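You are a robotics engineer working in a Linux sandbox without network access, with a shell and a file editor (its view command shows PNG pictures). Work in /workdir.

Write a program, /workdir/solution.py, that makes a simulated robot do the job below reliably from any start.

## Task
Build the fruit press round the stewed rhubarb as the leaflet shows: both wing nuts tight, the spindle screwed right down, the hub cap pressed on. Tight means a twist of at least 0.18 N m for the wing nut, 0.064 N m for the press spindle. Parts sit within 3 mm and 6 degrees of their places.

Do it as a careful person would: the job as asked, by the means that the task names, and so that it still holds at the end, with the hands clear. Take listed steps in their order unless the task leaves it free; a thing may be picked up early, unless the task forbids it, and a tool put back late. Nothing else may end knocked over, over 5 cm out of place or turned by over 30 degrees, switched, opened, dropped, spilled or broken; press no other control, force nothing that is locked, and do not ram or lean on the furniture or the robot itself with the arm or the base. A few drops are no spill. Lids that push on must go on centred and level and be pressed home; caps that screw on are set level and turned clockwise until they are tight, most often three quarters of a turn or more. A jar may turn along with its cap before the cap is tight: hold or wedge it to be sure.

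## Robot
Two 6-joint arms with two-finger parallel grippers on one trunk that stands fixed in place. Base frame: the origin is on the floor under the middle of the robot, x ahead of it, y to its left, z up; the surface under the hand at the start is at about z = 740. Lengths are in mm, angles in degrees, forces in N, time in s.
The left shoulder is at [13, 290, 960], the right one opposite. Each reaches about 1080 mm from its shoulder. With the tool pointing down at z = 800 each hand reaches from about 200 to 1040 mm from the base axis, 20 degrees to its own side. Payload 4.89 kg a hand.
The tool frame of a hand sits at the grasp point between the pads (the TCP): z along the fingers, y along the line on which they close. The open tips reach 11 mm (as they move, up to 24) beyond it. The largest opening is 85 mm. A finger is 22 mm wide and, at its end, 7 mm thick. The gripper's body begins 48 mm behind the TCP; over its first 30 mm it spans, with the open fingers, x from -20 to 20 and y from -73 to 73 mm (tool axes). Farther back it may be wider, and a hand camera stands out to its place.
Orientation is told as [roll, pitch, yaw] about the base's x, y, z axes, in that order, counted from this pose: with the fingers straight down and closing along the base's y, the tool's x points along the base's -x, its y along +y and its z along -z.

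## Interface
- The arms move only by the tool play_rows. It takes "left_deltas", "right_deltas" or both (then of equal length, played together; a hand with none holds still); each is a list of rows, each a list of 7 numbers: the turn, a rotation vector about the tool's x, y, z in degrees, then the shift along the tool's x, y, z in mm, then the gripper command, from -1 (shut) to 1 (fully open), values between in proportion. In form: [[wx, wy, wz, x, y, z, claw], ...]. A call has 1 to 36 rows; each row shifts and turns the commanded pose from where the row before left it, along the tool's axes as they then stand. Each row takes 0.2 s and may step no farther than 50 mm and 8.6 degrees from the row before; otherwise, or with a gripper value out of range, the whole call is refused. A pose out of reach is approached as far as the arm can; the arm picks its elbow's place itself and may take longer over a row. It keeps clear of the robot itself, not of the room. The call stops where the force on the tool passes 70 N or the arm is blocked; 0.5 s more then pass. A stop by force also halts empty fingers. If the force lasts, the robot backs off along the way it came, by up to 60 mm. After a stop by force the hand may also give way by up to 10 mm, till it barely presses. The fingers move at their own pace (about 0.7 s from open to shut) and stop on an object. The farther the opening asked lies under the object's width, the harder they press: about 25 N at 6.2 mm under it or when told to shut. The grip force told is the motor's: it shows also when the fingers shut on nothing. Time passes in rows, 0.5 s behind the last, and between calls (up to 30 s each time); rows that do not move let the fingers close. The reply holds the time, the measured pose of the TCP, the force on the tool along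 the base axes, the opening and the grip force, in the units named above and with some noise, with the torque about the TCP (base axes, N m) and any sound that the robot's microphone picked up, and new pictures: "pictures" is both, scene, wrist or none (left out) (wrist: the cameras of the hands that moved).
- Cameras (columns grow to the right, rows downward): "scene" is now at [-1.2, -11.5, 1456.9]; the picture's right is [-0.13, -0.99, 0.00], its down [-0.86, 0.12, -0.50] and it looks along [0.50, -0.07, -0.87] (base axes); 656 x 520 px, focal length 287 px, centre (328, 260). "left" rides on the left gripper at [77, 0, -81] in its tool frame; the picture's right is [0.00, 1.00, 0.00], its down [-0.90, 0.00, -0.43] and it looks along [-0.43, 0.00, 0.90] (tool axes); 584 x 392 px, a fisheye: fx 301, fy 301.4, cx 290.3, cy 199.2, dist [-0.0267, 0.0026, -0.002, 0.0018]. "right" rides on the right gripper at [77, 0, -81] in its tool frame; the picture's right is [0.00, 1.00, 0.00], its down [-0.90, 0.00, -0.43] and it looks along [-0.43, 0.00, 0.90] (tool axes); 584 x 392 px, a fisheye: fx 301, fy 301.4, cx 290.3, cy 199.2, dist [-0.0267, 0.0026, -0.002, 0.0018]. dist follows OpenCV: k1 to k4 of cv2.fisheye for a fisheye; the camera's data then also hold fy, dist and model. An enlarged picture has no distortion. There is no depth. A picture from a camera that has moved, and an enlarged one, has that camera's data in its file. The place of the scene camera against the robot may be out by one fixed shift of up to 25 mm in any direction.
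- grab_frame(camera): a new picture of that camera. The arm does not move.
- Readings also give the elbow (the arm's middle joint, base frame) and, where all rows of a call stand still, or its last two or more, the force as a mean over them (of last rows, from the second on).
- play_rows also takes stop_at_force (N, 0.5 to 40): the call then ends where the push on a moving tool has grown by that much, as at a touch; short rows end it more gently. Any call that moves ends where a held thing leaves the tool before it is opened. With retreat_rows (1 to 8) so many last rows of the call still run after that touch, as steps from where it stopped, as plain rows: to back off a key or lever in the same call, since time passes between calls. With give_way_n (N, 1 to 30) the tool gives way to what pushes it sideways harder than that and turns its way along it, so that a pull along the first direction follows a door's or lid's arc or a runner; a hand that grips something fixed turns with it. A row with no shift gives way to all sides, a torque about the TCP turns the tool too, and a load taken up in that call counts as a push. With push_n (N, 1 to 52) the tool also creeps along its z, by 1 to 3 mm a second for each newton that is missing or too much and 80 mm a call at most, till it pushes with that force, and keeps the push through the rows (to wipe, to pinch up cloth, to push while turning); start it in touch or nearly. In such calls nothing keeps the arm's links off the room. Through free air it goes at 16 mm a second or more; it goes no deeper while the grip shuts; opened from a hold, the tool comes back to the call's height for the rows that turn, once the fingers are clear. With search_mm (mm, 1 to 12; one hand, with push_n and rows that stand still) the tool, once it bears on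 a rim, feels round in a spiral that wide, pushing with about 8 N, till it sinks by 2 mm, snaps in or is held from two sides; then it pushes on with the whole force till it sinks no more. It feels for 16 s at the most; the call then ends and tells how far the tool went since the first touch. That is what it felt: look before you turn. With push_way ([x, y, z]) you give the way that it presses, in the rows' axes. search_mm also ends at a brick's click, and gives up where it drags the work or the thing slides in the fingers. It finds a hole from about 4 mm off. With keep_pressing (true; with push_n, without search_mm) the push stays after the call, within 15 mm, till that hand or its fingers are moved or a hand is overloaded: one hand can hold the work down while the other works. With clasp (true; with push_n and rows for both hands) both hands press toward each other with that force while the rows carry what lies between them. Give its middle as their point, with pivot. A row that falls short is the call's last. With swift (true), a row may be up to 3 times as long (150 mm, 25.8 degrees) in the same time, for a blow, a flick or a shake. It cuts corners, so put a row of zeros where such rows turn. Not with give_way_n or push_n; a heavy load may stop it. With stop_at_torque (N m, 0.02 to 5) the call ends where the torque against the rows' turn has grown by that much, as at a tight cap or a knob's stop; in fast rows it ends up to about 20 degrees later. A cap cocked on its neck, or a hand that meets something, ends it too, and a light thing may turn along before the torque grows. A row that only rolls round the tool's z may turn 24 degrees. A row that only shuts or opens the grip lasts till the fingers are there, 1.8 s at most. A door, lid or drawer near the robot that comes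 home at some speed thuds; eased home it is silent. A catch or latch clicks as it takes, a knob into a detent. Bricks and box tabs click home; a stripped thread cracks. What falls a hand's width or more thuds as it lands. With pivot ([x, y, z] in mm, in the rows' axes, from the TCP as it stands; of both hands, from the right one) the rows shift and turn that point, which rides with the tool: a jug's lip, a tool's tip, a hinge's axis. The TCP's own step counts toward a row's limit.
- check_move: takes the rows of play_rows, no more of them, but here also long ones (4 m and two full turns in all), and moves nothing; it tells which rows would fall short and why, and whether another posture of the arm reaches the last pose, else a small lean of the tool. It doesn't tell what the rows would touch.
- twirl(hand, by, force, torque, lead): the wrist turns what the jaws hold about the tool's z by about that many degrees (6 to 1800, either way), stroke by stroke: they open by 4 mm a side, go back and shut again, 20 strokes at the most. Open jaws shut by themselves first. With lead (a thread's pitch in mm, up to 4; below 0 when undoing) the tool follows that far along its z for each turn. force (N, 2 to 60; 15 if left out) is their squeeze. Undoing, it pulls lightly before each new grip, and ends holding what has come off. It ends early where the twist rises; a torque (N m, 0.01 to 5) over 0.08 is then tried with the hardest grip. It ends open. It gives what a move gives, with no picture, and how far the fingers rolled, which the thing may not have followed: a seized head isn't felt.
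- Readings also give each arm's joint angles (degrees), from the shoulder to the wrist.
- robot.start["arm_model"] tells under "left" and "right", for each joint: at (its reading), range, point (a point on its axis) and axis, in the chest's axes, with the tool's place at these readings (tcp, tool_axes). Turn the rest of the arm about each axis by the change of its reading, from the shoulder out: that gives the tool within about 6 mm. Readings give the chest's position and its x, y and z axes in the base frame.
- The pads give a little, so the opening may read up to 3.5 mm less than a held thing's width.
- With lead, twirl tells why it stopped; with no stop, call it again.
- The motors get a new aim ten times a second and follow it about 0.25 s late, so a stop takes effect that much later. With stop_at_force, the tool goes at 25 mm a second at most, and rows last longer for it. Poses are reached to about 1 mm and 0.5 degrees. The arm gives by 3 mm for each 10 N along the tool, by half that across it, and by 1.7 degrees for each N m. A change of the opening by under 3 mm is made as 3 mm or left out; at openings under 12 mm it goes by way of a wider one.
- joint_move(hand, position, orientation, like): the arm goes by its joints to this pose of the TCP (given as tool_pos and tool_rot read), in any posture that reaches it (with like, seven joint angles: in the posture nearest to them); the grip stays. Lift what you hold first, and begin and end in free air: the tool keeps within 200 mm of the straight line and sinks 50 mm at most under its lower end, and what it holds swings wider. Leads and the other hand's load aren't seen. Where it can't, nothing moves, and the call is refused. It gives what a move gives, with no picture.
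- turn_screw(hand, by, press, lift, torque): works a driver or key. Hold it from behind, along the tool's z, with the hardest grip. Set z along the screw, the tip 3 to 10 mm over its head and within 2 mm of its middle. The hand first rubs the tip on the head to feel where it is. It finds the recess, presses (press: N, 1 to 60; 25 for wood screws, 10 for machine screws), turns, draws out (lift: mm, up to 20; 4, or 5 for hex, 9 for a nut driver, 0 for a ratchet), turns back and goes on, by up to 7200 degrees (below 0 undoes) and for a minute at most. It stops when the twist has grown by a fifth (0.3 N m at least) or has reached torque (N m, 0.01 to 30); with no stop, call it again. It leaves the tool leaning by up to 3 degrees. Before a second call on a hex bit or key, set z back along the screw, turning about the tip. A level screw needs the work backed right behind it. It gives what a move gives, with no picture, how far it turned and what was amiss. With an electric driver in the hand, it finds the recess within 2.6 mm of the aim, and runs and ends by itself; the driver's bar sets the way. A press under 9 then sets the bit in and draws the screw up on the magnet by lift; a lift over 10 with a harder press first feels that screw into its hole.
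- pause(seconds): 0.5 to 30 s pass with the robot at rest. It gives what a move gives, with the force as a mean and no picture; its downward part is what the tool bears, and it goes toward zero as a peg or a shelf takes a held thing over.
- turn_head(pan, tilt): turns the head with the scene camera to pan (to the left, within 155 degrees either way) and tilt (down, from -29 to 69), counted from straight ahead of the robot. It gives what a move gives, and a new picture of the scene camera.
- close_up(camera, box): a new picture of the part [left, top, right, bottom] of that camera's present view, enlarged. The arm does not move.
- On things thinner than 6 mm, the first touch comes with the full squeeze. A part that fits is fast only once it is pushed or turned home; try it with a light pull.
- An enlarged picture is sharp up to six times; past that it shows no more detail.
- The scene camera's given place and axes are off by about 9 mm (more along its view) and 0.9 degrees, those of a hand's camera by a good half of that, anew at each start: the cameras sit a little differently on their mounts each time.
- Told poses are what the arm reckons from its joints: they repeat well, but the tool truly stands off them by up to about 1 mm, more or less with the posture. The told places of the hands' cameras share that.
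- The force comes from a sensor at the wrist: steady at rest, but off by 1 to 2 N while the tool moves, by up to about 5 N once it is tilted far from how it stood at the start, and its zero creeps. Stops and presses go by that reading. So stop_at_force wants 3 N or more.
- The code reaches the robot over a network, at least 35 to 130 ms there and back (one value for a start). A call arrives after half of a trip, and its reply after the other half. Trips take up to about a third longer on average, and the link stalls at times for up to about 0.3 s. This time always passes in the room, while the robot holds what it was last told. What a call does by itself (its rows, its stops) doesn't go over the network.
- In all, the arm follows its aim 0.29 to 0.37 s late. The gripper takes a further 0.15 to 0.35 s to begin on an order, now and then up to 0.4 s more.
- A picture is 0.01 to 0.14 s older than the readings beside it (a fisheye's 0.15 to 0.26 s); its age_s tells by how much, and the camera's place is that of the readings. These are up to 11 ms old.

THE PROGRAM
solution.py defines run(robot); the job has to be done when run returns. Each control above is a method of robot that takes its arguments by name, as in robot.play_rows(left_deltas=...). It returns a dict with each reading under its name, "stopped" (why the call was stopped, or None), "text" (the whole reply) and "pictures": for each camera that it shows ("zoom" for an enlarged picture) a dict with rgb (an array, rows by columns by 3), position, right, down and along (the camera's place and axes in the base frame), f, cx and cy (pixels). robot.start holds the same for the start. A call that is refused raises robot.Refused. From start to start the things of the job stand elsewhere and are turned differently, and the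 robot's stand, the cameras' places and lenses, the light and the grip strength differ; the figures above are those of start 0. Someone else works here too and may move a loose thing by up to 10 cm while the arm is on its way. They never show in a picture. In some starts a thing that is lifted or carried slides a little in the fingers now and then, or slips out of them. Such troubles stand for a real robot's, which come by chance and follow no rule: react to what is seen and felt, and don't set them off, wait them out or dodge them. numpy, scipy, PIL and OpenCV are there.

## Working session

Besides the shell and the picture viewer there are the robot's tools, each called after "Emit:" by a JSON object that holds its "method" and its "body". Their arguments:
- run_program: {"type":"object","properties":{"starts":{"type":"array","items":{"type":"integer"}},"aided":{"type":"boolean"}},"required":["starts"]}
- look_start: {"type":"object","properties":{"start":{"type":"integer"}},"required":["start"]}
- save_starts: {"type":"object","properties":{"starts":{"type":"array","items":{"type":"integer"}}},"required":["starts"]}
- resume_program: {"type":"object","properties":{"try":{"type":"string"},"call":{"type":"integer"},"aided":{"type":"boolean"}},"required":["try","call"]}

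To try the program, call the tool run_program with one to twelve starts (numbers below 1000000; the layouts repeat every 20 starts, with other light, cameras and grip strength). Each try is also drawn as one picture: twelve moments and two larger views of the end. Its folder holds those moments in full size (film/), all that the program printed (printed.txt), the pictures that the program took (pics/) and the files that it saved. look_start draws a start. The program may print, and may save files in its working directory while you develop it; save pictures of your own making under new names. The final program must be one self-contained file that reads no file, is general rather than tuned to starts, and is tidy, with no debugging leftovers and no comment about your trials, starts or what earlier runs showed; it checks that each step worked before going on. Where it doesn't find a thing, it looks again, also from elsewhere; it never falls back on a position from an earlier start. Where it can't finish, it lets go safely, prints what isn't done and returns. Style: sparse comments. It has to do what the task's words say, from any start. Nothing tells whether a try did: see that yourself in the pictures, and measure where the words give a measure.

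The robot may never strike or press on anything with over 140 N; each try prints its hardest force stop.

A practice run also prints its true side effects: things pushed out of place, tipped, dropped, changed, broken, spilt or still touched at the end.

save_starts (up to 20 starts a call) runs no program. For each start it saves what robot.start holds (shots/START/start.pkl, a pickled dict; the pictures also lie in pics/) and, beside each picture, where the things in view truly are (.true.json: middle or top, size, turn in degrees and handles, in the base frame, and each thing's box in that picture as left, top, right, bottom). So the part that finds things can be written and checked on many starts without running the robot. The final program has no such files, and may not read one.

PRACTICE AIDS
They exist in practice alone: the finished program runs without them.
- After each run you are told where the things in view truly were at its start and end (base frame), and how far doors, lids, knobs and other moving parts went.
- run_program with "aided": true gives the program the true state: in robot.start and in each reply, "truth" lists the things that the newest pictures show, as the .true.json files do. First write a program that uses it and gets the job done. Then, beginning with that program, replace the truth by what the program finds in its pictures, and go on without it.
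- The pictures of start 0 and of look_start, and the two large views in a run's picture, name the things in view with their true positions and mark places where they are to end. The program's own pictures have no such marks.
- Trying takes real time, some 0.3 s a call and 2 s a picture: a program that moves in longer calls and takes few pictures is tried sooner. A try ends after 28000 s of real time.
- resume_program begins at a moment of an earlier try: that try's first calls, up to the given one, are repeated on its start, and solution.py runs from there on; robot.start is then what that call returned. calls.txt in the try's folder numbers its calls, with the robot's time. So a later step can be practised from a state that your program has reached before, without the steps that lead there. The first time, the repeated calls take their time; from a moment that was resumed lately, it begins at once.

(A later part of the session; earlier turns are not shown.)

```bash
cd /workdir && cat src/50_arm.py src/55_plan.py
```

```text
# ---------------------------------------------------------------- moving

OPEN_WIDE, SHUT = 85, 0
TRANSIT_GAP = 22


def rows_along(path, opening, step=48.0, turn=8.3):
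    """Rows that lead from the first of the poses through the others."""
    rows = []
    for A, B in zip(path, path[1:]):
        D = inv(A) @ B
        spin, shift = rotvec(D[:3, :3]), D[:3, 3]
        n = int(np.ceil(max(1, np.linalg.norm(shift) / step, np.linalg.norm(spin) / turn)))
        rows += [[*spin / n, *shift @ from_rotvec(spin * i / n) / n, claw(opening)] for i in range(n)]
    return rows


def claw(opening):
    return np.clip(opening / 42.5 - 1, -1, 1)


def by_joints(hand, A, B, step, turn):
    """Poses from A to B on the way that turns all joints evenly."""
    a, b = solve_arm(hand, np.array([A, B]))[0]
    n = 4
    for _ in range(2):
        path = [tool_pose(hand, a + (b - a) * i / n) for i in range(n + 1)]
        longest = np.max([apart(*leg) for leg in zip(path, path[1:])], 0)
        n = int(np.ceil(n * max(longest[0] / step, longest[1] / turn, 1e-3)))
    return [tool_pose(hand, a + (b - a) * i / n) for i in range(1, n + 1)]


def viewpoint(p, distance, yaw, tilt):
    """The tool's pose from which its camera looks at p, that many degrees from straight down."""
    R = rot('z', yaw) @ rot('y', angle_between(GAZE, UP) - tilt) @ DOWN
    return pose(p - R @ (distance * GAZE + LENS), R)


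class Arm:
    def __init__(self, robot, hand, bench):
        self.robot, self.hand, self.bench = robot, hand, bench
        self.snapped = False
        self.read(robot.start)
        self.aim, self.opening = self.tool, OPEN_WIDE
        self.mount = np.eye(4)
        self.camera = View(robot.start['pictures'][hand], self.tool, self.mount)
        self.base = None
        self.held = self.hold = self.width = None

    def read(self, reply):
        turn = Rotation.from_euler('xyz', reply[f'{self.hand}_tool_rot'], degrees=True)
        self.tool = pose(reply[f'{self.hand}_tool_pos'], turn.as_matrix() @ DOWN)
        self.gap = reply[f'{self.hand}_finger_gap']
        self.force = np.array(reply[f'{self.hand}_ft_force'])
        self.twist = -np.array(reply[f'{self.hand}_torque']) @ self.tool[:3, 2]
        self.snapped |= 'snap' in reply.get('text', '')

    def send(self, rows, **options):
        reply = self.robot.play_rows(**{f'{self.hand}_deltas': np.array(rows, float).tolist()}, **options)
        self.read(reply)
        return reply['stopped']

    def play(self, rows, **options):
        """Plays the rows and tells whether a stop that was asked for ended them."""
        for i in range(0, len(rows), 36):
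            stop = self.send(rows[i:i + 36], **options)
            if stop:
                if 'left the tool' in stop:
                    self.grip(self.opening)
                if options and 'limit' not in stop:
                    return True
                self.aim = self.tool
                raise Trouble(stop)
        return False

    def still(self, count):
        return [[0] * 6 + [claw(self.opening)]] * count

    def drive(self, rows, goal):
        """Plays rows that should end at the goal, and makes up for what they miss."""
        for _ in range(3):
            self.play(rows + self.still(2))
            distance, angle = apart(self.tool, goal)
            if distance < 2.5 and angle < 1.3:
                self.aim = goal
                return
            self.aim = self.tool
            if distance > 35 or angle > 10 or np.linalg.norm(self.force) > 15:
                break
            rows = rows_along([self.aim, goal], self.opening, 10)
        raise Trouble('the arm fell short')

    def glide(self, goal, step=14.0):
        self.drive(rows_along([self.aim, goal], self.opening, step), goal)

    def trim(self, goal):
        """A short move in free air that also takes out what the last one missed."""
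        self.aim = self.tool
        self.glide(goal)

    def touch(self, T, force, step=4.0):
        """Goes straight toward T until it bears on something; tells how far short it ended."""
        way = unit(T[:3, 3] - self.aim[:3, 3])
        stopped = self.play(rows_along([self.aim, T], self.opening, step), stop_at_force=force)
        short = (T[:3, 3] - self.tool[:3, 3]) @ way
        self.aim = shifted(T, -short * way) if stopped else T
        return short

    def grip(self, opening):
        """A light part that rattles between the pads halts the fingers, so they are told again."""
        self.opening = opening
        for _ in range(3):
            if not self.send(self.still(1)):
                break
            self.aim = self.tool

    def steady_twist(self, count):
        """The mean of that many readings of the clockwise torque that the tool exerts at rest."""
        total = 0
        for _ in range(count):
            self.read(self.robot.pause(seconds=0.5))
            total += self.twist
        return total / count

    def look(self, p, size):
        """An enlarged picture of a field that wide round the point p."""
        camera = self.camera
        camera.tool = self.tool
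        middle, half = camera.project(p), size * camera.scale(p) / 2
        frame = np.r_[np.maximum(middle - half, 0), np.minimum(middle + half, camera.size)]
        if np.any(frame[2:] - frame[:2] < 20):
            raise Trouble('the camera is turned away')
        picture = self.robot.close_up(camera=self.hand, box=frame.tolist())['pictures']['zoom']
        return View(picture, self.tool, self.mount, [(fingers(round(self.gap)), self.tool)])

    def gaps(self, T, opening, things):
        """The gap between the arm and the things at each of the tool's poses."""
        return clearance(*arm_spheres(self.hand, T, opening), things)

    def travel(self, T):
        """How far the joints are from each of the tool's poses."""
        q = solve_arm(self.hand, np.concatenate([self.aim[None], T]))[0]
        return np.abs(q[1:] - q[0]) @ (1, 1, 1, 0.7, 0.7, 0.4)

    def least_gap(self, path, opening):
        T = np.array(path)
        if not within_reach(self.hand, T, 3).all():
            return -np.inf
        things = self.bench.obstacles(self.held) + self.bench.floor
        gap = self.gaps(T, opening, things).min()
        return min(gap, clearance(spread(T @ self.hold, self.held.shape.cloud), 0, things).min()) if self.held else gap

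    def exits(self, T, opening):
        """Poses above or behind T that a straight move reaches without coming nearer to anything."""
        start = self.least_gap([T], opening)
        found = [(T, 0.0, start)]
        for way in [UP] if T[2, 2] < -0.98 else [UP, -T[:3, 2]]:
            for length in range(20, 341, 20):
                far = shifted(T, length * way)
                gap = self.least_gap([shifted(far, -10 * way), far], opening)
                if gap <= min(start - 1.5, 8):
                    break
                if gap > TRANSIT_GAP and (length <= 100 or length % 60 == 40):
                    found.append((far, length, gap))
        return found

    def routes(self, start, goal, opening):
        """Clear ways to the goal, the shortest first, as the poses where the sweep begins and ends."""
        pairs = itertools.product(self.exits(start, self.gap), self.exits(goal, opening))
        pairs = sorted(pairs, key=lambda p: p[0][1] + p[1][1] + 1.5 * apart(p[0][0], p[1][0])[0])
        for (A, _, first), (B, _, last) in pairs:
            distance, angle = apart(A, B)
            needed = min(first - 1.5, last - 1.5, TRANSIT_GAP) if distance + 3 * angle < 90 else TRANSIT_GAP
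            if min(first, last) > needed > 0 and all(
                    self.least_gap(by_joints(self.hand, A, B, *steps), width) > needed
                    for steps in ((70, 25), (14, 6)) for width in {self.gap, opening}):
                yield A, B

    def allows(self, path):
        rows = rows_along([self.aim, *path], self.opening, 1e4, 1e4)
        reply = self.robot.check_move(**{f'{self.hand}_deltas': np.array(rows, float).tolist()})
        return 'short' not in reply['text']

    def move(self, goal, opening=None, onward=(), pace=1.0):
        """Goes to the goal round what is known, provided that the onward poses can be reached from there."""
        width = opening or self.gap
        if self.least_gap([goal], width) < -1:
            return False
        self.back_out()
        if not any(self.routes(self.aim, goal, width)):
            for hub in self.hubs():
                if any(self.routes(hub, goal, width)) and self.sweep(hub, None, (), pace):
                    break
        return self.sweep(goal, opening, onward, pace)

    def back_out(self):
        """Feels its way out where the hand is hemmed in."""
        for way in -self.aim[:3, 2], UP, UP:
            if self.exits(self.aim, self.gap)[-1][2] <= TRANSIT_GAP:
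                self.aim = self.tool
                self.touch(shifted(self.aim, 40 * way), 10)

    def hubs(self):
        """High poses to go by where there is no direct way, the nearest first."""
        pan, *_, roll = solve_arm(self.hand, self.aim[None])[0][0]
        pans = sorted((-40, 0, 25, 45), key=lambda other: abs(other - pan))
        return [tool_pose(self.hand, (other, 2, 88, 90, 90, np.clip(roll, -160, 160))) for other in pans]

    def sweep(self, goal, opening, onward, pace):
        for A, B in itertools.islice(self.routes(self.aim, goal, opening or self.gap), 3):
            if self.allows([A, *by_joints(self.hand, A, B, 120, 30), goal, *onward]):
                rows = rows_along([self.aim, A, A], self.opening, 48 * pace)
                sweep = by_joints(self.hand, A, B, 44 * pace, 7.5 * pace)
                waits = max(0, 3 - len(sweep)) if opening not in (None, self.opening) else 0
                self.opening = opening or self.opening
                self.drive(rows + rows_along([A, *sweep], self.opening, 48 * pace) + self.still(waits), B)
                if B is not goal:
                    near = goal + (B - goal) * min(1, 45 / apart(B, goal)[0])
                    rows = rows_along([B, near], self.opening, 48 * pace)
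                    self.drive(rows + rows_along([near, goal], self.opening, 15), goal)
                return True
        return False

    def visit(self, p, distance, tilts, yaw=None, seen=None):
        """Brings the camera to look at p at one of the tilts, from a side where the thing seen is not hidden."""
        choices = list(itertools.product((0, 40, 90), range(-180, 180, 15), range(len(tilts))))
        T = np.array([viewpoint(p, distance + more, side, tilts[k]) for more, side, k in choices])
        cost = self.travel(T) + [2.5 * more + 80 * k + 3 * abs(0 if yaw is None else wrap(side - yaw))
                                 for more, side, k in choices]
        usable = np.flatnonzero(within_reach(self.hand, T))
        usable = usable[self.gaps(T[usable], OPEN_WIDE, self.bench.obstacles() + self.bench.floor) > TRANSIT_GAP + 2]
        usable = usable[np.argsort(cost[usable])][:40]
        if seen:
            points = apply(seen.T, seen.shape.corners[::3] + 0.5 * UP)
            for i in usable:
                hidden = [other.shape.hides(apply(inv(other.T), points), apply(inv(other.T) @ T[i], LENS))
                          for other in self.bench.others(seen)]
                cost[i] += 500 * np.any(hidden, 0).mean()
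        if not any(self.move(T[i], OPEN_WIDE) for i in usable[np.argsort(cost[usable])][:8]):
            raise Trouble('there is no place to look from')

    def park(self):
        s = SIDE[self.hand]
        home = pose((380, 700 * s, 1100), rot('z', 45 * s) @ DOWN)
        if apart(self.aim, home)[0] > 10 and not self.move(home):
            raise Trouble(f'the {self.hand} arm has no way out')


# ---------------------------------------------------------------- the leaflet's steps, and grips for them

SPARE = 7.5
FORK = 12
FIRST_TURN = 295


class Thread:
    """seat: the part's height when right down; snug: the torque that tells so; torque: what it is tightened to."""

    def __init__(self, pitch, seat, snug, torque, pinch, sweep, stroke):
        self.pitch, self.seat, self.snug, self.torque = pitch, seat, snug, torque
        self.pinch, self.sweep, self.stroke = pinch, sweep, stroke


class Step:
    """Where a part is let go, in the base's frame. entry: the height over that at which it meets its guide."""

    def __init__(self, kind, place, entry, push=12.0, thread=None):
        self.kind, self.place, self.entry, self.push, self.thread = kind, place, entry, push, thread

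    def miss(self, T, base):
        """How far a part at T stands aside from its place, above it, and turned from it."""
        kind, local = self.kind, inv(base @ self.place) @ T
        off = apply(local, kind.shape.middle) - kind.shape.middle
        turn = abs(wrap(yaw_of(local), kind.period)) if kind.period and not self.thread else 0
        return np.hypot(off[0], off[1]), off[2], np.hypot(tilt_of(local), turn)


NUT_THREAD = Thread(1.25, 173, 0.13, 0.24, Pinch((0, 0, 8), Y, 16.5, [4]), 52, 180)
SPINDLE_THREAD = Thread(3.9, 139, 0.06, 0.08, SPINDLE.pinches[0], 42, 300)
ENDS = (-1, 1)
STEPS = [
    Step(PAN, flat(0, 0, PLATE_TOP), 10),
    Step(BASKET, flat(0, 0, PAN_FLOOR), 22),
    *[Step(BOARD, flat(0, 0, RHUBARB, yaw), 32) for yaw in (0, 180)],
    *[Step(BLOCK, flat(end * BLOCK_OFFSET, 0, 104, 90), 2, 6) for end in ENDS],
    Step(PAD, flat(0, 0, 124), 2, 6),
    *[Step(COLLAR, flat(end * POST, 0, SHOULDER), STUD_TOP - SHOULDER) for end in ENDS],
    Step(BEAM, flat(0, 0, 150), STUD_TOP - 150, 15),
    *[Step(WASHER, flat(end * POST, 0, 170), STUD_TOP - 170) for end in ENDS],
    *[Step(NUT, flat(end * POST, 0, 180.5), 2, 6, NUT_THREAD) for end in ENDS],
    Step(SPINDLE, flat(0, 0, 155.5), 15, 6, SPINDLE_THREAD),
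    Step(WHEEL, flat(0, 0, 205), 30),
    Step(CAP, flat(0, 0, 227), 8, 15),
]


class Grasp:
    def __init__(self, pinch, facing=0, lean=0, depth=None, aside=0):
        self.pinch, self.facing, self.lean, self.aside = pinch, facing, lean, aside
        self.depth = pinch.depths[0] if depth is None else depth
        self.cost = pinch.cost + lean ** 2 / 12 + 15 * (pinch.depths[0] - self.depth) + aside ** 2

    def at(self, T):
        """The tool's pose on a part at T. On a part that lies, the pads close level."""
        pinch = self.pinch
        across, down, depth = T[:3, :3] @ pinch.ways[self.facing], -T[:3, 2], self.depth
        if lies(T):
            across, down, depth = unit(across * [1, 1, 0]), -UP, depth + abs(across[2]) * pinch.span / 2
        R = np.c_[np.cross(across, down), across, down] @ rot('y', self.lean)
        return pose(apply(T, pinch.middle), R) @ pose((self.aside, 0, depth - reach_of_tips(pinch.width)))


class Place:
    """Poses in which a part may be let go, and what speaks against each. slack: how far short it may stop."""

    def __init__(self, poses, entry, push, slack, step=None, cost=0):
        self.poses, self.entry, self.push, self.slack = np.array(poses), entry, push, slack
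        self.step, self.cost = step, cost


def working_cost(arm, T, width, rise, things):
    """What speaks against gripping or letting go at each of the tool's poses; inf where it can't be done."""
    stages = [(T, width), (T, width + SPARE), (backed(T, 18), width + SPARE), (backed(T, 40), width + SPARE),
              (shifted(T, rise / 2 * UP), width), (shifted(T, rise * UP), width)]
    fine = np.all([within_reach(arm.hand, stage) for stage, _ in stages[1:]], 0)
    gaps = np.full(len(T), 50.0)
    for stage, opening in stages:
        gaps[fine] = np.minimum(gaps[fine], arm.gaps(stage[fine], opening, things))
        fine[fine] = (gaps[fine] > 1.5) & (arm.gaps(stage[fine], opening, arm.bench.floor) > -0.6)
    tilt = np.degrees(np.arccos(np.clip(-T[:, 2, 2], -1, 1)))
    return np.where(fine, 5 * (10 - gaps).clip(0) + tilt ** 2 / 24 + 0.15 * arm.travel(T), np.inf)


def grasps(arm, thing):
    """The best grasp that the arm has room for at each pinch, facing and lean: (cost, grasp)."""
    bench, found = arm.bench, {}
    things = bench.round_about(thing)
    for pinch in thing.kind.pinches:
        slope = np.abs(pinch.ways @ (thing.T[2, :3] if lies(thing.T) else UP))
        facings = np.flatnonzero(slope < min(slope.min() + 0.01, 0.8))
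        options = [Grasp(pinch, *x) for x in itertools.product(facings, pinch.leans, pinch.depths, pinch.asides)]
        T = np.array([grasp.at(thing.T) for grasp in options]).reshape(-1, 4, 4)
        cost = working_cost(arm, T, pinch.width, 30, things) + [grasp.cost for grasp in options]
        for back in 0, 15:
            fine = np.isfinite(cost)
            cost[fine] += np.where(arm.gaps(backed(T[fine], back), pinch.width + SPARE, [thing]) > 0.5, 0, np.inf)
        fine = np.isfinite(cost)
        cost[fine] += 30 * (2.2 - arm.gaps(T[fine], pinch.width, bench.floor)).clip(0)
        cost += bench.bad_memories(T)
        for i in np.argsort(cost)[:np.isfinite(cost).sum()]:
            found.setdefault((pinch, options[i].facing, options[i].lean), (cost[i], options[i]))
    return found.values()


def own_places(arm, thing, step, hold):
    T = arm.base @ step.place
    if not step.thread:
        return [Place(step.kind.likenesses(T), step.entry, step.push, step.kind.drop + 1, step)]
    if hold[2, 2] > -0.99:
        return []
    poses = np.array([T @ spun(a) for a in range(0, 360, 10)])
    fine = np.all([within_reach(arm.hand, poses @ spun(-a) @ inv(hold)) for a in np.linspace(0, FIRST_TURN, 21)], 0)
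    return [Place(poses[fine], step.entry, step.push, 7, step)] if fine.any() else []


def upright_places(arm, thing, step, hold):
    """Ways to stand a part up. One that rights itself may go down aslant, one on its head goes on its side."""
    if thing.kind is SPINDLE:
        return [Place(SPINDLE.likenesses(flat(*stand.T[:2, 3], stand.bottom)), 34, 5, 3.5)
                for stand in arm.bench.all_of(STAND)]
    down = inv(hold)[:3, 2]
    slants = (13, 26) if len(thing.kind.rests) > 1 and abs(down[2]) < 0.7 else ()
    slants += (90, 100) if len(thing.kind.rests) > 2 and down[2] > 0.35 else ()
    return (free_place(arm.bench, thing, R) for R in [UPRIGHT] + [rot(np.cross(down, -UP), a) for a in slants])


def plain_places(arm, thing, step, hold):
    return [free_place(arm.bench, thing, thing.T[:3, :3])]


def free_place(bench, thing, R):
    laid = np.array([thing.kind.resting(rot('z', a) @ R, np.zeros(2), 0) for a in range(0, 360, 30)])
    poses = np.reshape([shifted(laid, spot) for spot in bench.free_spots(thing)], (-1, 4, 4))
    return Place(poses, 2, 4, np.inf, cost=np.arange(len(poses)) // len(laid) * 20)


RANKS = (own_places, upright_places, plain_places)


def leads_on(arm, thing, step, T):
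    """Whether the part, if it lay at T, could be stood up or fitted from there."""
    real, thing.T = thing.T, T
    found = any(plans([arm], thing, step, RANKS[:2]))
    thing.T = real
    return found


def best_place(arm, thing, step, hold, width, ranks):
    """The first place of those ranks that the arm can serve, and the tool's best pose for it."""
    for rank in ranks:
        for place in (place for place in rank(arm, thing, step, hold) if len(place.poses)):
            T, things = place.poses @ inv(hold), arm.bench.obstacles(thing)
            cost = place.cost + working_cost(arm, shifted(T, thing.kind.drop * UP), width, place.entry + 15, things)
            order = np.argsort(cost)[:min(np.isfinite(cost).sum(), 24)]
            if len(order):
                onward = (i for i in order if rank is plain_places and step and leads_on(arm, thing, step, place.poses[i]))
                return place, T[next(onward, order[0])]
    return None, None


def plans(arms, thing, step, ranks):
    """Grasps that lead on, as (arm, grasp): first those that serve a higher rank, and the first arm's."""
    options = [(cost + 150 * i, arm, grasp, inv(grasp.at(thing.T)) @ thing.T)
               for i, arm in enumerate(arms) for cost, grasp in grasps(arm, thing)]

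    def with_slant(option):
        slant = 180 - tilt_of(option[3])
        return option[0] + (min(slant, 180 - slant) if thing.kind.reversible else slant) ** 2 / 24

    for rank in ranks:
        allowance = collections.Counter()
        for _, arm, grasp, hold in sorted(options, key=with_slant if rank is own_places else lambda option: option[0]):
            group = arm, abs(grasp.lean)
            if allowance[arm] < 4 and allowance[group] < 14 and (rank is plain_places or not grasp.pinch.rough):
                allowance[group] += 1
                if best_place(arm, thing, step, hold, grasp.pinch.width, [rank])[0]:
                    allowance[arm] += 1
                    yield arm, grasp


def shove_cost(bench, thing, shift):
    """What speaks against sliding a part by that much; inf where it would meet something or leave its ground."""
    reach, end, things = thing.shape.reach, thing.middle + shift, bench.round_about(thing)
    track = apply(thing.T, thing.shape.cloud) + np.linspace(0, 1, 12)[:, None, None] * shift
    gaps = clearance(track, 0, things)
    beyond = np.abs(apply(inv(bench.mat.T), end)[:2]) - MAT.shape.corners.max(0)[:2]
    if gaps.min() < min(gaps[0] - 0.5, 3) or np.any(beyond > ((90, -15) if bench.mat in things else -reach)):
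        return np.inf
    room = room_at(np.array([(*end[:2], thing.bottom)]), reach, things)[0]
    return 15 * max(0, 14 - room) + 4 * max(0, 320 - elbow_room(end)) + np.linalg.norm(shift)


def shoves(arm, thing):
    """Ways to slide a part to a handier place with the fingers' edges: the tool's first and last pose, best first."""
    options, P = [], apply(thing.T, thing.shape.cloud) - thing.middle
    for way in level_ways(range(0, 360, 20)):
        cost, length = min((shove_cost(arm.bench, thing, length * way), length) for length in (30, 55, 85))
        choices = itertools.product((-1, 1), range(-36, 37, 12), (thing.bottom, arm.bench.level), (4, 18))
        for facing, lean, height, standoff in choices if np.isfinite(cost) else ():
            R = np.c_[facing * way, np.cross(way, UP) * facing, -UP] @ rot('y', lean)
            tips = (*thing.middle[:2], height + 2.2 + 11 * abs(R[2, 0]))
            T = shifted(backed(pose(tips, R), reach_of_tips(FORK)), -11 * way)
            start, end = shifted(T, ((P @ way).min() - standoff) * way), shifted(T, (length - 8) * way)
            options.append((cost + 6 * (height - thing.bottom) + standoff, start, end))
    if not options:
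        return []
    cost, start, end = map(np.array, zip(*options))
    cost += arm.bench.bad_memories(start)
    for share in 0, 0.33, 0.67, 1:
        fine = np.isfinite(cost)
        things = arm.bench.round_about(thing) + [thing] * (share == 0)
        cost[fine] += working_cost(arm, (start + share * (end - start))[fine], FORK, 30, things) / 4
    return [(start[i], end[i]) for i in np.argsort(cost)[:min(np.isfinite(cost).sum(), 6)]]
```

```bash
cd /workdir && cat src/30_vision.py src/35_detect.py src/20_parts.py
```

```text
# ---------------------------------------------------------------- seeing

class View:
    """A picture, with the (shape, pose) pairs that may hide things in it. The mount applies on every use."""

    def __init__(self, picture, tool, mount, gripper=()):
        self.rgb = picture['rgb']
        self.image = cv2.GaussianBlur(self.rgb.astype(np.float32), (0, 0), 0.9)
        self.tool, self.mount, self.gripper, self.blockers = tool, mount, list(gripper), []
        u, _, vt = np.linalg.svd(np.c_[picture['right'], picture['down'], picture['along']])
        self.in_tool = inv(tool) @ pose(picture['position'], u @ vt)
        self.f = np.array([picture['f'], picture.get('fy', picture['f'])])
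        self.centre = np.array([picture['cx'], picture['cy']]) - 0.5
        self.dist = picture['dist'] if picture.get('model') == 'fisheye' else None
        self.size = np.array(self.rgb.shape[1::-1])
        self.charts = {}

    @property
    def frame(self):
        return self.tool @ self.mount @ self.in_tool

    @property
    def eye(self):
        return self.frame[:3, 3]

    def project(self, P):
        c = apply(inv(self.frame), P)
        if self.dist is None:
            return self.centre + self.f * c[..., :2] / c[..., 2:].clip(1e-3)
        r = np.linalg.norm(c[..., :2], axis=-1, keepdims=True).clip(1e-9)
        theta = np.arctan2(r, c[..., 2:])
        bent = theta * (1 + sum(k * theta ** (2 * i + 2) for i, k in enumerate(self.dist)))
        return self.centre + self.f * c[..., :2] / r * bent

    def scale(self, p):
        """Pixels to a millimetre at the point p."""
        return self.f[0] / np.linalg.norm(p - self.eye)

    def shows(self, P, margin=3):
        uv = self.project(P)
        seen = np.all((uv > margin) & (uv < self.size - 1 - margin), 1)
        for shape, T in self.gripper + self.blockers:
            back = inv(T)
            seen[seen] = ~shape.hides(apply(back, P[seen]), apply(back, self.eye))
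        return seen

    def sample(self, uv, image=None):
        uv = np.asarray(uv, np.float32)
        grid = uv if uv.ndim == 3 else uv[None]
        image = self.image if image is None else image
        out = cv2.remap(image, grid[..., 0], grid[..., 1], cv2.INTER_LINEAR, borderMode=cv2.BORDER_REPLICATE)
        return out if uv.ndim == 3 else out[0]

    def outline(self, shape, T):
        """Visible edge points, their pixels, normals, and the pixels moved along these for each mm."""
        P, tangent = shape.edges(apply(inv(T), self.eye))
        P, tangent = apply(T, P), tangent @ T[:3, :3].T
        uv = self.project(P)
        slope = np.stack([self.project(P + 0.1 * e) - uv for e in np.eye(3)], -1) / 0.1
        along = np.einsum('nij,nj->ni', slope, tangent)
        keep = self.shows(P) & (np.linalg.norm(along, axis=1) > 0.25 * self.scale(T[:3, 3]))
        normal = unit(along[keep][:, ::-1] * [1, -1])
        return P[keep], uv[keep], normal, slope[keep]

    def edge_offsets(self, uv, normal, reach):
        """How far along each normal the likeliest edge lies, and how clear it is (0 to 1)."""
        step = max(1.0, reach / 10)
        n = int(np.ceil(reach / step)) + 2
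        s = np.arange(-n, n + 1) * step
        along = normal[:, ::-1] * [1, -1]
        line = uv[:, None] + s[None, :, None] * normal[:, None]
        profile = np.mean([self.sample(line + k * along[:, None]) for k in (-3, -1.5, 0, 1.5, 3)], 0)
        level = profile.mean(2)
        rise = np.linalg.norm(profile[:, 2:] - profile[:, :-2], axis=2) / (level[:, 1:-1] + 40)
        left, mid, right = rise[:, :-2], rise[:, 1:-1], rise[:, 2:]
        clear = ((mid - 0.025) / (mid + 0.06)).clip(0) * (mid >= left) * (mid > right)
        best = np.argmax(clear * np.exp(-0.5 * (s[2:-2] / (0.7 * reach)) ** 2), 1)
        i = np.arange(len(uv))
        a, b, c = left[i, best], mid[i, best], right[i, best]
        between = (0.5 * (a - c) / np.minimum(a - 2 * b + c, -1e-9)).clip(-0.5, 0.5)
        return s[2:-2][best] + step * between, clear[i, best]

    def edges_met(self, shape, T, shifts, blur):
        """For each shift and outline point, how strong an edge runs there (0 to 1); blur in mm."""
        sigma = max(1.0, round(2 * blur * self.scale(T[:3, 3])) / 2)
        if sigma not in self.charts:
            image = cv2.GaussianBlur(self.image, (0, 0), sigma)
            gain = sigma / (image.mean(2, keepdims=True) + 40) / 8
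            gx, gy = cv2.Sobel(image, -1, 1, 0) * gain, cv2.Sobel(image, -1, 0, 1) * gain
            self.charts[sigma] = np.dstack([(gx * gx).sum(2), 2 * (gx * gy).sum(2), (gy * gy).sum(2)])
        _, uv, normal, slope = (a[::len(a) // 200 + 1] for a in self.outline(shape, T))
        if len(uv) == 0:
            return np.zeros((len(shifts), 0))
        t = self.sample(uv + (slope @ shifts.T).transpose(2, 0, 1), self.charts[sigma])
        nx, ny = normal.T.astype(np.float32)
        across = t[..., 0] * nx * nx + t[..., 1] * nx * ny + t[..., 2] * ny * ny
        strength = np.sqrt((2.5 * across - 1.5 * (t[..., 0] + t[..., 2])).clip(0))
        return strength / (strength + 0.04)


def among(views, things):
    for view in views:
        view.blockers = [(thing.shape, thing.T) for thing in things]
    return views


def nudged(T, d, centre):
    """T shifted by d[:3] and turned by d[3:] (radians) about a centre."""
    R = from_rotvec(np.degrees(d[3:]))
    return pose(centre + d[:3] + R @ (T[:3, 3] - centre), R @ T[:3, :3])


def edge_terms(view, shape, T, reach):
    """Edge points, mm of edge shift for each mm of their motion, the shifts seen, and weights."""
    P, uv, normal, slope = view.outline(shape, T)
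    if len(P) == 0:
        return np.zeros((0, 3)), np.zeros((0, 3)), np.zeros(0), np.zeros(0)
    scale = view.scale(apply(T, shape.middle))
    offset, clear = view.edge_offsets(uv, normal, max(2.0, reach * scale))
    return P, np.einsum('ni,nij->nj', normal, slope) / scale, offset / scale, clear


def robust_step(J, miss, weight, stiffness, strain, reach):
    """Least squares with Cauchy weights, under springs that are already strained."""
    d = np.zeros(J.shape[1])
    for k in range(5):
        width = reach * (0.6, 0.4, 0.3, 0.25, 0.25)[k]
        w = weight / (1 + ((miss - J @ d) / width) ** 2)
        d = np.linalg.solve(J.T @ (J * w[:, None]) + stiffness, J.T @ (w * miss) - stiffness @ strain)
    return d


def fit(views, shape, T, slack, reaches=(2.5, 1.6, 1.0, 0.7), axes=np.eye(3), anchor=None):
    """Refines a pose on the edges: (support, pose). slack: the shifts (mm) and turns it may take on the axes."""
    anchor = T if anchor is None else anchor
    frame = np.kron(np.eye(2), axes)
    stiffness = frame @ np.diag(np.r_[slack[:3], np.radians(slack[3:])] ** -2.0) @ frame.T
    for reach in reaches:
        centre = apply(T, shape.middle)
        P, pull, miss, weight = map(np.concatenate, zip(*[edge_terms(v, shape, T, reach) for v in views]))
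        strain = np.r_[centre - apply(anchor, shape.middle), np.radians(rotvec(T[:3, :3] @ anchor[:3, :3].T))]
        J = np.c_[pull, np.cross(P - centre, pull)]
        T = nudged(T, robust_step(J, miss, weight, stiffness, strain, reach), centre)
    return support(views, shape, T), T


def best_of(scored):
    return max(scored, key=lambda pair: pair[0])


def borne_out(views, shape, T):
    """For each visible edge point, how well the pictures bear it out (0 to 1)."""
    hits = []
    for view in views:
        near = max(0.5, 1.0 / view.scale(T[:3, 3]))
        _, _, miss, clear = edge_terms(view, shape, T, near * 1.3)
        hits.append((np.abs(miss) < near) * (clear * 3).clip(0, 1))
    return np.concatenate(hits)


def support(views, shape, T):
    hits = borne_out(views, shape, T)
    return hits.sum() / max(len(hits), 25)


def exposure(views, shape, T):
    """The share of the shape that nothing else hides."""
    return np.mean([view.shows(apply(T, shape.cloud)) for view in views])


def search(views, shape, poses, shifts, blur):
    """Each of the poses under the best of the shifts (rows of mm), by the edges met: (score, pose), best first."""
    found = []
    for T in poses:
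        met = np.hstack([view.edges_met(shape, T, shifts, blur) for view in views])
        if met.shape[1] >= 10:
            score = met.mean(1)
            found.append((score.max(), shifted(T, shifts[score.argmax()])))
    return sorted(found, key=lambda f: -f[0])


def grid(reach, step, a=(1, 0, 0), b=(0, 1, 0)):
    s = np.arange(-reach, reach + 1e-6, step)
    return np.array([i * np.asarray(a, float) + j * np.asarray(b, float) for i in s for j in s])


def calibrate(mount, sights, reaches, height_slack):
    """Fits a camera's mount, in place, together with the level things [shape, pose, views] it saw."""
    n = len(sights)
    slack = np.r_[np.tile([50, 50, height_slack, 0.002, 0.002, 1], n), [6, 6, 6], [0.012] * 3]
    for reach in reaches:
        rows = []
        for i, (shape, T, views) in enumerate(sights):
            for view in views:
                P, pull, miss, weight = edge_terms(view, shape, T, reach)
                J = np.zeros((len(P), 6 * n + 6))
                J[:, 6 * i:6 * i + 6] = np.c_[pull, np.cross(P - T[:3, 3], pull)]
                local, lever = pull @ view.tool[:3, :3], apply(inv(view.tool), P) - LENS
                J[:, -6:] = -np.c_[local, np.cross(lever, local)]
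                rows.append((J, miss, weight))
        strain = np.zeros(6 * n + 6)
        strain[-6:] = np.r_[apply(mount, LENS) - LENS, np.radians(rotvec(mount[:3, :3]))]
        for i, (_, T, _) in enumerate(sights):
            strain[6 * i + 3:6 * i + 6] = np.cross(UP, T[:3, 2])
        d = robust_step(*map(np.concatenate, zip(*rows)), np.diag(slack ** -2.0), strain, reach)
        mount[:] = nudged(mount, d[-6:], LENS)
        for i, sight in enumerate(sights):
            sight[1] = nudged(sight[1], d[6 * i:6 * i + 6], sight[1][:3, 3])


MAT_COLOUR = np.array([83.0, 98.0, 120.0])
OPEN = (-999, 999)
COLOURS = {
    'red': ((-20, 11), (0.45, 2), (30, 999)), 'brown': ((5, 27), (0.22, 0.7), (30, 150)),
    'wood': ((21, 39), (0.35, 2), (70, 999)), 'warm': ((-25, 39), (0.25, 2), (30, 999)),
    'gold': ((37, 80), (0.2, 2), (30, 999)), 'blue': ((-170, -120), (0.18, 2), (30, 999)),
    'black': (OPEN, (-1, 0.27), (-99, 120)), 'grey': (OPEN, (-1, 0.19), (55, 999)),
    'mirror': (OPEN, (-1, 0.3), (45, 999))}


def band(x, low, high, soft):
    return (np.minimum(x - low, high - x) / soft + 0.5).clip(0, 1)


def colour_map(view, colour):
    """How well each pixel has that colour, with the blue mat as the white balance."""
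    image = view.image
    blue = image[(image[..., 2] > 1.2 * image[..., 0]) & (image[..., 2] > 35)]
    reference = np.median(blue, 0) if len(blue) > 0.03 * image[..., 0].size else MAT_COLOUR
    h, s, v = cv2.split(cv2.cvtColor((image * MAT_COLOUR / reference).astype(np.float32), cv2.COLOR_RGB2HSV))
    hue, saturation, value = COLOURS[colour]
    match = band(wrap(h), *hue, 6) * band(s, *saturation, 0.1) * band(v, *value, 24)
    if colour == 'gold':
        match = np.maximum(match, band(image[..., 1], 232, 999, 20))
    if colour in ('mirror', 'black'):
        width = int((40 if colour == 'mirror' else 60) * view.scale(view.eye * [1, 1, 0] + TABLE_HEIGHT * UP)) * 2 + 1
        surround = cv2.medianBlur(view.rgb, min(width, 255)).astype(np.float32)
        change = np.log((image + 10) / (surround + 10))
        if colour == 'mirror':
            match *= (5 * np.ptp(change, axis=2) + 2 * np.abs(change.mean(2)) - 0.3).clip(0, 1)
        else:
            match *= (-4 * change[..., 2] - 0.3).clip(0, 1)
    return match.astype(np.float32)


def template(kind, R, cell):
    """A kernel that weighs the part's outline from above against a strip round it."""
    n = int(kind.shape.reach / cell) + 5
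    x, y = np.mgrid[-n:n + 1, -n:n + 1] * cell
    P = np.c_[x.ravel(), y.ravel(), np.full(x.size, -kind.shape.reach)] @ R + kind.shape.middle
    inside = kind.shape.hides(P, kind.shape.middle + 1e4 * R[2]).reshape(x.shape).astype(np.uint8)
    strip = cv2.dilate(inside, np.ones((9, 9))) - cv2.dilate(inside, np.ones((3, 3)))
    return (inside / inside.sum() - strip / strip.sum()).astype(np.float32)


def blobs(views, kind, rest, low, high, z, prior=lambda P: 1):
    """Places between low and high where the colour has the part's outline, best first: (score, orientation, xy)."""
    cell = max(2.0, kind.shape.reach / 35)
    x, y = np.mgrid[low[0]:high[0]:cell, low[1]:high[1]:cell]
    P = np.c_[x.ravel(), y.ravel(), np.full(x.size, z)]
    total, weight = np.zeros(len(P)), np.full(len(P), 1e-6)
    for view in views:
        seen = cv2.erode(view.shows(P).reshape(x.shape).astype(np.uint8), np.ones((3, 3))).ravel() > 0
        if seen.any():
            steep = unit(view.eye - P[seen])[:, 2] ** 6
            uv = view.project(P).reshape(*x.shape, 2)
            if kind.colour not in view.charts:
                view.charts[kind.colour] = colour_map(view, kind.colour)
            total[seen] += steep * view.sample(uv, view.charts[kind.colour]).ravel()[seen]
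            weight[seen] += steep
    chart = (prior(P) * total / weight).reshape(x.shape).astype(np.float32)
    turns = kind.turns(rest, min(20, 600 / kind.shape.reach))
    scores = np.array([cv2.filter2D(chart, -1, template(kind, R, cell)) for R in turns])
    best = scores.max(0)
    while best.max() > 0.12:
        i = np.unravel_index(best.argmax(), best.shape)
        yield best[i], turns[scores[:, i[0], i[1]].argmax()], np.array([x[i], y[i]])
        best[np.hypot(x - x[i], y - y[i]) < max(12, 0.5 * kind.shape.reach)] = 0


def sharpest(views, p):
    """The views that show the point, the steepest and nearest first."""
    return sorted((v for v in views if v.shows(p[None], 10)[0]),
                  key=lambda v: -v.scale(p) * unit(v.eye - p)[2] ** 2)


def settle(views, kind, T, reach, turn):
    """Searches round a rough pose on the edges, then fits it: pairs (support, pose)."""
    shape, middle = kind.shape, apply(T, kind.shape.middle)
    views = (sharpest(views, middle) or views)[:3]
    if tilt_of(T) < 20 and (kind.period <= 60 or kind is NUT):
        turn = kind.period / 2
    yaws = np.arange(-turn, turn + 1, min(4.0, 150 / shape.reach))
    poses = [turned(T, a, middle) for a in yaws]
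    starts = search(views, shape, poses, grid(reach, reach / 8), reach / 12)[:1]
    if starts and len(views) > 1:
        layers = np.vstack([grid(reach, reach / 8) + rise * UP for rise in (-9, -4.5, 4.5, 9)])
        starts += search(views, shape, [starts[0][1]], layers, reach / 12)
    return [fit(views, shape, T, np.array([3, 3, 3, 3, 3, 4.0]), (3, 2, 1.5, 1))
            for score, T in starts if score > 0.9 * starts[0][0]]


# ---------------------------------------------------------------- the parts, as measured on the kit

TABLE_HEIGHT, MAT_THICKNESS = 740.0, 9.0
PLATE_TOP, PAN_FLOOR, RHUBARB, SHOULDER, STUD_TOP = 24.0, 28.0, 73.0, 126.0, 181.5
POST, BLOCK_OFFSET = 100.0, 20.0
UPRIGHT, LYING, FLIPPED = np.eye(3), rot('x', 90), rot('x', 180)
ROUND = 0


def arc(radius, angles):
    return radius * np.c_[np.cos(np.radians(angles)), np.sin(np.radians(angles))]


def spun(degrees):
    return pose(R=rot('z', degrees))


def level_ways(headings):
    return np.c_[arc(1, headings), np.zeros(len(headings))]


ANY = level_ways(range(0, 180, 15))
LEANS = (0, 12, 24, 36, 48, 60)


class Pinch:
    """A place for the pads: its middle, the lines on which they may close, and how deep the tips go.

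    The pads may lean and stand aside by the amounts given. On a part that lies askew they reach
    deeper, to both ends of the span. A rough pinch serves only to move the part to a better place.
    """

    def __init__(self, middle, ways, width, depths, cost=0, leans=LEANS, asides=(0, 4, 7), span=0, rough=False):
        self.middle, self.ways = np.array(middle, float), np.vstack([ways, np.negative(ways)])
        self.width, self.depths, self.cost, self.span, self.rough = width, depths, cost, span, rough
        self.leans, self.asides = ({*values, *np.negative(values)} for values in (leans, asides))


class Kind:
    """A sort of part. period: its symmetry about z; rests: how it may be found lying; drop: how far it may fall."""

    def __init__(self, name, colour, shape, period=ROUND, pinches=(), rests=(UPRIGHT,), reversible=False, drop=2.5):
        self.name, self.colour, self.shape, self.period = name, colour, shape, period
        self.pinches, self.rests, self.reversible, self.drop = pinches, rests, reversible, drop
        self.sure = 0.64 if shape.reach < 28 else 0.52

    def resting(self, R, xy, ground):
        """The pose with this orientation, its middle over xy and its lowest point on the ground."""
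        middle = R @ self.shape.middle
        return pose((*(xy - middle[:2]), ground - (self.shape.corners @ R[2]).min()), R)

    def turns(self, rest, step):
        """The orientations that look different while it lies that way."""
        span = self.period if abs(rest[2, 2]) > 0.9 else 180 if self.reversible else 360
        n = max(1, int(np.ceil(span / step)))
        return [rot('z', span * i / n) @ rest for i in range(n)]

    def flipped(self, T):
        return T @ turned(np.eye(4), 180, self.shape.middle, 'x')

    def likenesses(self, T, step=15):
        """The poses in which the part looks as it does at T."""
        ways = [T, self.flipped(T)] if self.reversible else [T]
        return np.array([way @ spun(a) for way in ways for a in range(0, 360, self.period or step)])


def wall_pinches(radius, z, width, depth, step):
    return [Pinch(radius * way + z * UP, way, width, [depth], 0, (0, 12), [0]) for way in level_ways(range(0, 360, step))]


def bar_pinches(y, z, width, offset):
    plain = [Pinch((x, y, z), Y, width, (7, 5, 3, 1), abs(x), asides=[0]) for x in (0, -offset, offset)]
    return plain + [Pinch((0, y, z + 3), Y, width, [3], 30, LEANS[2:], [7])]


WING = [(7.5, 1.3), (15.4, 4.1), (20.8, 13.1), (20, 21.6), (14.6, 21.7), (7.5, 11.4)]

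MAT = Kind('mat', 'blue', Shape([box((-410.4, 410.4), (-163.8, 163.8), -MAT_THICKNESS, 0)], spacing=6), 180)
LEAFLET = Kind('leaflet', 'grey', Shape([box((-219, 219), (0, 310), -2, 0, pose(R=rot('x', 53)))], spacing=6), 360)
EASEL = Kind('room round the leaflet', None, Shape(
    [Prism([(-16, 0), (260, 0), (200, 260), (178, 260)], -234, 234, pose(R=rot('z', 90) @ LYING))]))
BASE = Kind('base', 'red', Shape(
    [box((-120, 120), (-85, 85), 3, 19.5), box((-115, 115), (-80, 80), 0, PLATE_TOP, drawn=False)]
    + [box((75, 88), (-3, 3), PLATE_TOP, 32, spun(a), drawn=False) for a in range(45, 360, 90)]
    + [tube for x in (-POST, POST) for tube in (
        Tube(12, PLATE_TOP, 28.7, xy=(x, 0), drawn=False), Tube(7.5, 19, 122, xy=(x, 0)),
        Tube(8, 120, 125.6, xy=(x, 0), drawn=False), Tube(3.8, 125, 179.3, xy=(x, 0)))],
    [(x, 0, z, r) for x in (-POST, POST) for z, r in ((28.7, 12), (125.6, 8))], 2.5), 180)
POSTS = Kind('posts', None, Shape([Tube(8, 0, STUD_TOP, xy=(x, 0)) for x in (-POST, POST)]))
STAND = Kind('spindle stand', 'wood', Shape([box((-20, 20), (-20, 20), 0, 32)], [(0, 0, 32, 7.7)]), 90)
REST = Kind('washer rest', 'wood', Shape([box((-22, 22), (-5, 5), 0, 8)], spacing=1), 180)
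PAN = Kind('juice pan', 'grey', Shape(
    [Tube(74.3, 0, 24, 71), Tube(71, 0, 4, drawn=False)]
    + [box((56.5, 60), (-3.5, 3.5), 4, 10, spun(a)) for a in range(0, 360, 60)], spacing=2),
    60, wall_pinches(72.6, 16, 4, 8, 30))
BASKET = Kind('basket', 'warm', Shape(
    [box((48.5, 55.2), (-6.7, 6.7), 0, 75, spun(a)) for a in range(0, 360, 20)]
    + [Tube(48.5, 0, 45, drawn=False)], spacing=4), 20, wall_pinches(51.8, 62, 6.5, 11, 20))
BOARD = Kind('half-round board', 'wood', Shape(
    [Prism(arc(46, np.linspace(1.3, 178.7, 13)), 0, 12), box((-32.7, 32.7), (13, 27), 12, 31)], spacing=2),
    360, bar_pinches(20, 23, 14, 12))
BLOCK = Kind('pressing block', 'brown', Shape([box((-40, 40), (-10, 10), 0, 20)]),
             180, bar_pinches(0, 11, 20, 15))
PAD = Kind('pressure pad', 'black', Shape([Tube(29, 0, 14, marks=[(8, 14)])]),
           ROUND, [Pinch((0, 0, 7), ANY, 58, (4.5, 3, 1.5))])
COLLAR = Kind('spacer collar', 'black', Shape([Tube(11, 0, 24, 5)], spacing=1),
              ROUND, [Pinch((0, 0, 12), ANY, 22, (7, 5, 3, 1.5)), Pinch((0, 0, 12), UP, 24, (7, 4, 1), rough=True)],
              (UPRIGHT, LYING), True)
BEAM = Kind('cross beam', 'red', Shape(
    [box((-118, 118), (-17, 17), 0, 20)],
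    [(0, 0, 20, 13), (0, 0, 20, 7), (POST, 0, 20, 4.7), (-POST, 0, 20, 4.7)], 2),
    180, bar_pinches(0, 11, 34, 15))
WASHER = Kind('washer', 'mirror', Shape([Tube(12, 0, 3, 4.7)], spacing=1),
              ROUND, [Pinch((0, 0, 1.5), ANY, 24, (3, 1.3), leans=[0])], reversible=True, drop=4.5)
NUT = Kind('wing nut', 'gold', Shape(
    [Tube(8.25, 0, 12.2, 5)] + [Prism(WING, -1.6, 1.6, pose(R=rot('z', a) @ LYING)) for a in (0, 180)], spacing=1),
    180, [Pinch((0, 0, 17), X, 41.5, (8, 7, 6, 5, 4, 3, 2, 1.3), 0, [0], (0, 2, 4), 41.5),
          Pinch((0, 0, 9), UP, 19, (6, 5), 0, LEANS[:2], (0, 2), rough=True)], (UPRIGHT, LYING, rot('x', 123)))
WING_FACES = Pinch((0, 0, 12), X, 24, [-1.6])
SPINDLE = Kind('spindle', 'mirror', Shape(
    [Tube(3.9, 0, 14.5), Tube(5.3, 14.5, 49.6), Tube(15.1, 49.6, 65.8), Tube(4.9, 65.8, 94.8)], spacing=1),
    ROUND, [Pinch((0, 0, 58), ANY, 30, (7, 5, 3), asides=(0, 4)),
            Pinch((0, 0, 35), ANY, 13, (6, 4), 20, (0, 24), (0, 4), rough=True),
            Pinch((0, 0, 80), ANY, 10, (6, 4), 40, (0, 24), (0, 4), rough=True)], (UPRIGHT, LYING))
WHEEL = Kind('hand wheel', 'black', Shape(
    [Tube(13, 0, 21.7, 5.3), Ring(37.8, 4.9, 4.7)]
    + [box((13, 33.2), (-2.75, 2.75), 2.3, 7.6, spun(a)) for a in range(0, 360, 60)]),
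    60, [Pinch((0, 0, 16), ANY, 26, (5, 3.5), leans=LEANS[:3])])
CAP = Kind('hub cap', 'gold', Shape([Tube(11, 0, 13.4)], spacing=1),
           ROUND, [Pinch((0, 0, 7), ANY, 22, (4.5, 3, 1.5)), Pinch((0, 0, 6.7), UP, 13.4, (7, 4, 1), rough=True)],
           (UPRIGHT, LYING, FLIPPED))
CAP_MOUTH = Shape([Tube(11, 0, 13.4, drawn=False)], [(0, 0, 0, 5.1)], 1)
KIT = {PAN: 1, BASKET: 1, BEAM: 1, WHEEL: 1, PAD: 1, BOARD: 2, BLOCK: 2, STAND: 1, SPINDLE: 1,
       WASHER: 2, CAP: 1, NUT: 2, COLLAR: 2, REST: 2}


class Thing:
    def __init__(self, kind, T):
        self.kind, self.shape, self.T = kind, kind.shape, T
        self.fitted = self.levelled = False
        self.misses = 0

    @property
    def middle(self):
        return apply(self.T, self.shape.middle)

    @property
    def top(self):
        return apply(self.T, self.shape.corners)[:, 2].max()

    @property
    def bottom(self):
        return apply(self.T, self.shape.corners)[:, 2].min()

    def distance(self, P):
        return self.shape.distance(apply(inv(self.T), P))


def reach_of_tips(opening):
    """How far the finger tips stand beyond the TCP: they swing forward as they shut."""
    return np.sqrt(57.5 ** 2 - (opening / 2 - 5.5) ** 2) - 33


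def finger_outline(opening):
    """One finger as convex polygons in the tool's y and z, each with its half width."""
    y, z = opening / 2, reach_of_tips(opening)
    knuckle = (55 + opening / 12, -63 - opening / 3.5)
    return [([(y, z), (y, z - 38), (y + 7, z - 38), (y + 7, z)], 11),
            ([(y + 7, z - 12.5), (y + 7, z - 40), (y + 19, z - 40), (y + 15.5, z - 20), (y + 12.5, z - 12.5)], 8),
            ([(y + 7, z - 18), (y + 7, z - 50), (y + 32, z - 52), (y + 14, z - 34)], 13.5),
            ([(y + 2, z - 40), (6, -80), (knuckle[0] + 7, knuckle[1] - 8), (knuckle[0] + 7, knuckle[1] + 4),
              (y + 32, z - 48)], 19.5)]


@functools.lru_cache(None)
def fingers(opening):
    side_view = np.array([[0.0, 0, 1], [1, 0, 0], [0, 1, 0]])
    solids = [Prism(polygon, -half, half, pose(R=rot('z', a) @ side_view))
              for a in (0, 180) for polygon, half in finger_outline(opening)]
    return Shape(solids + [box((-20, 20), (-30, 30), -80, -48), Tube(38, -150, -70)])
```

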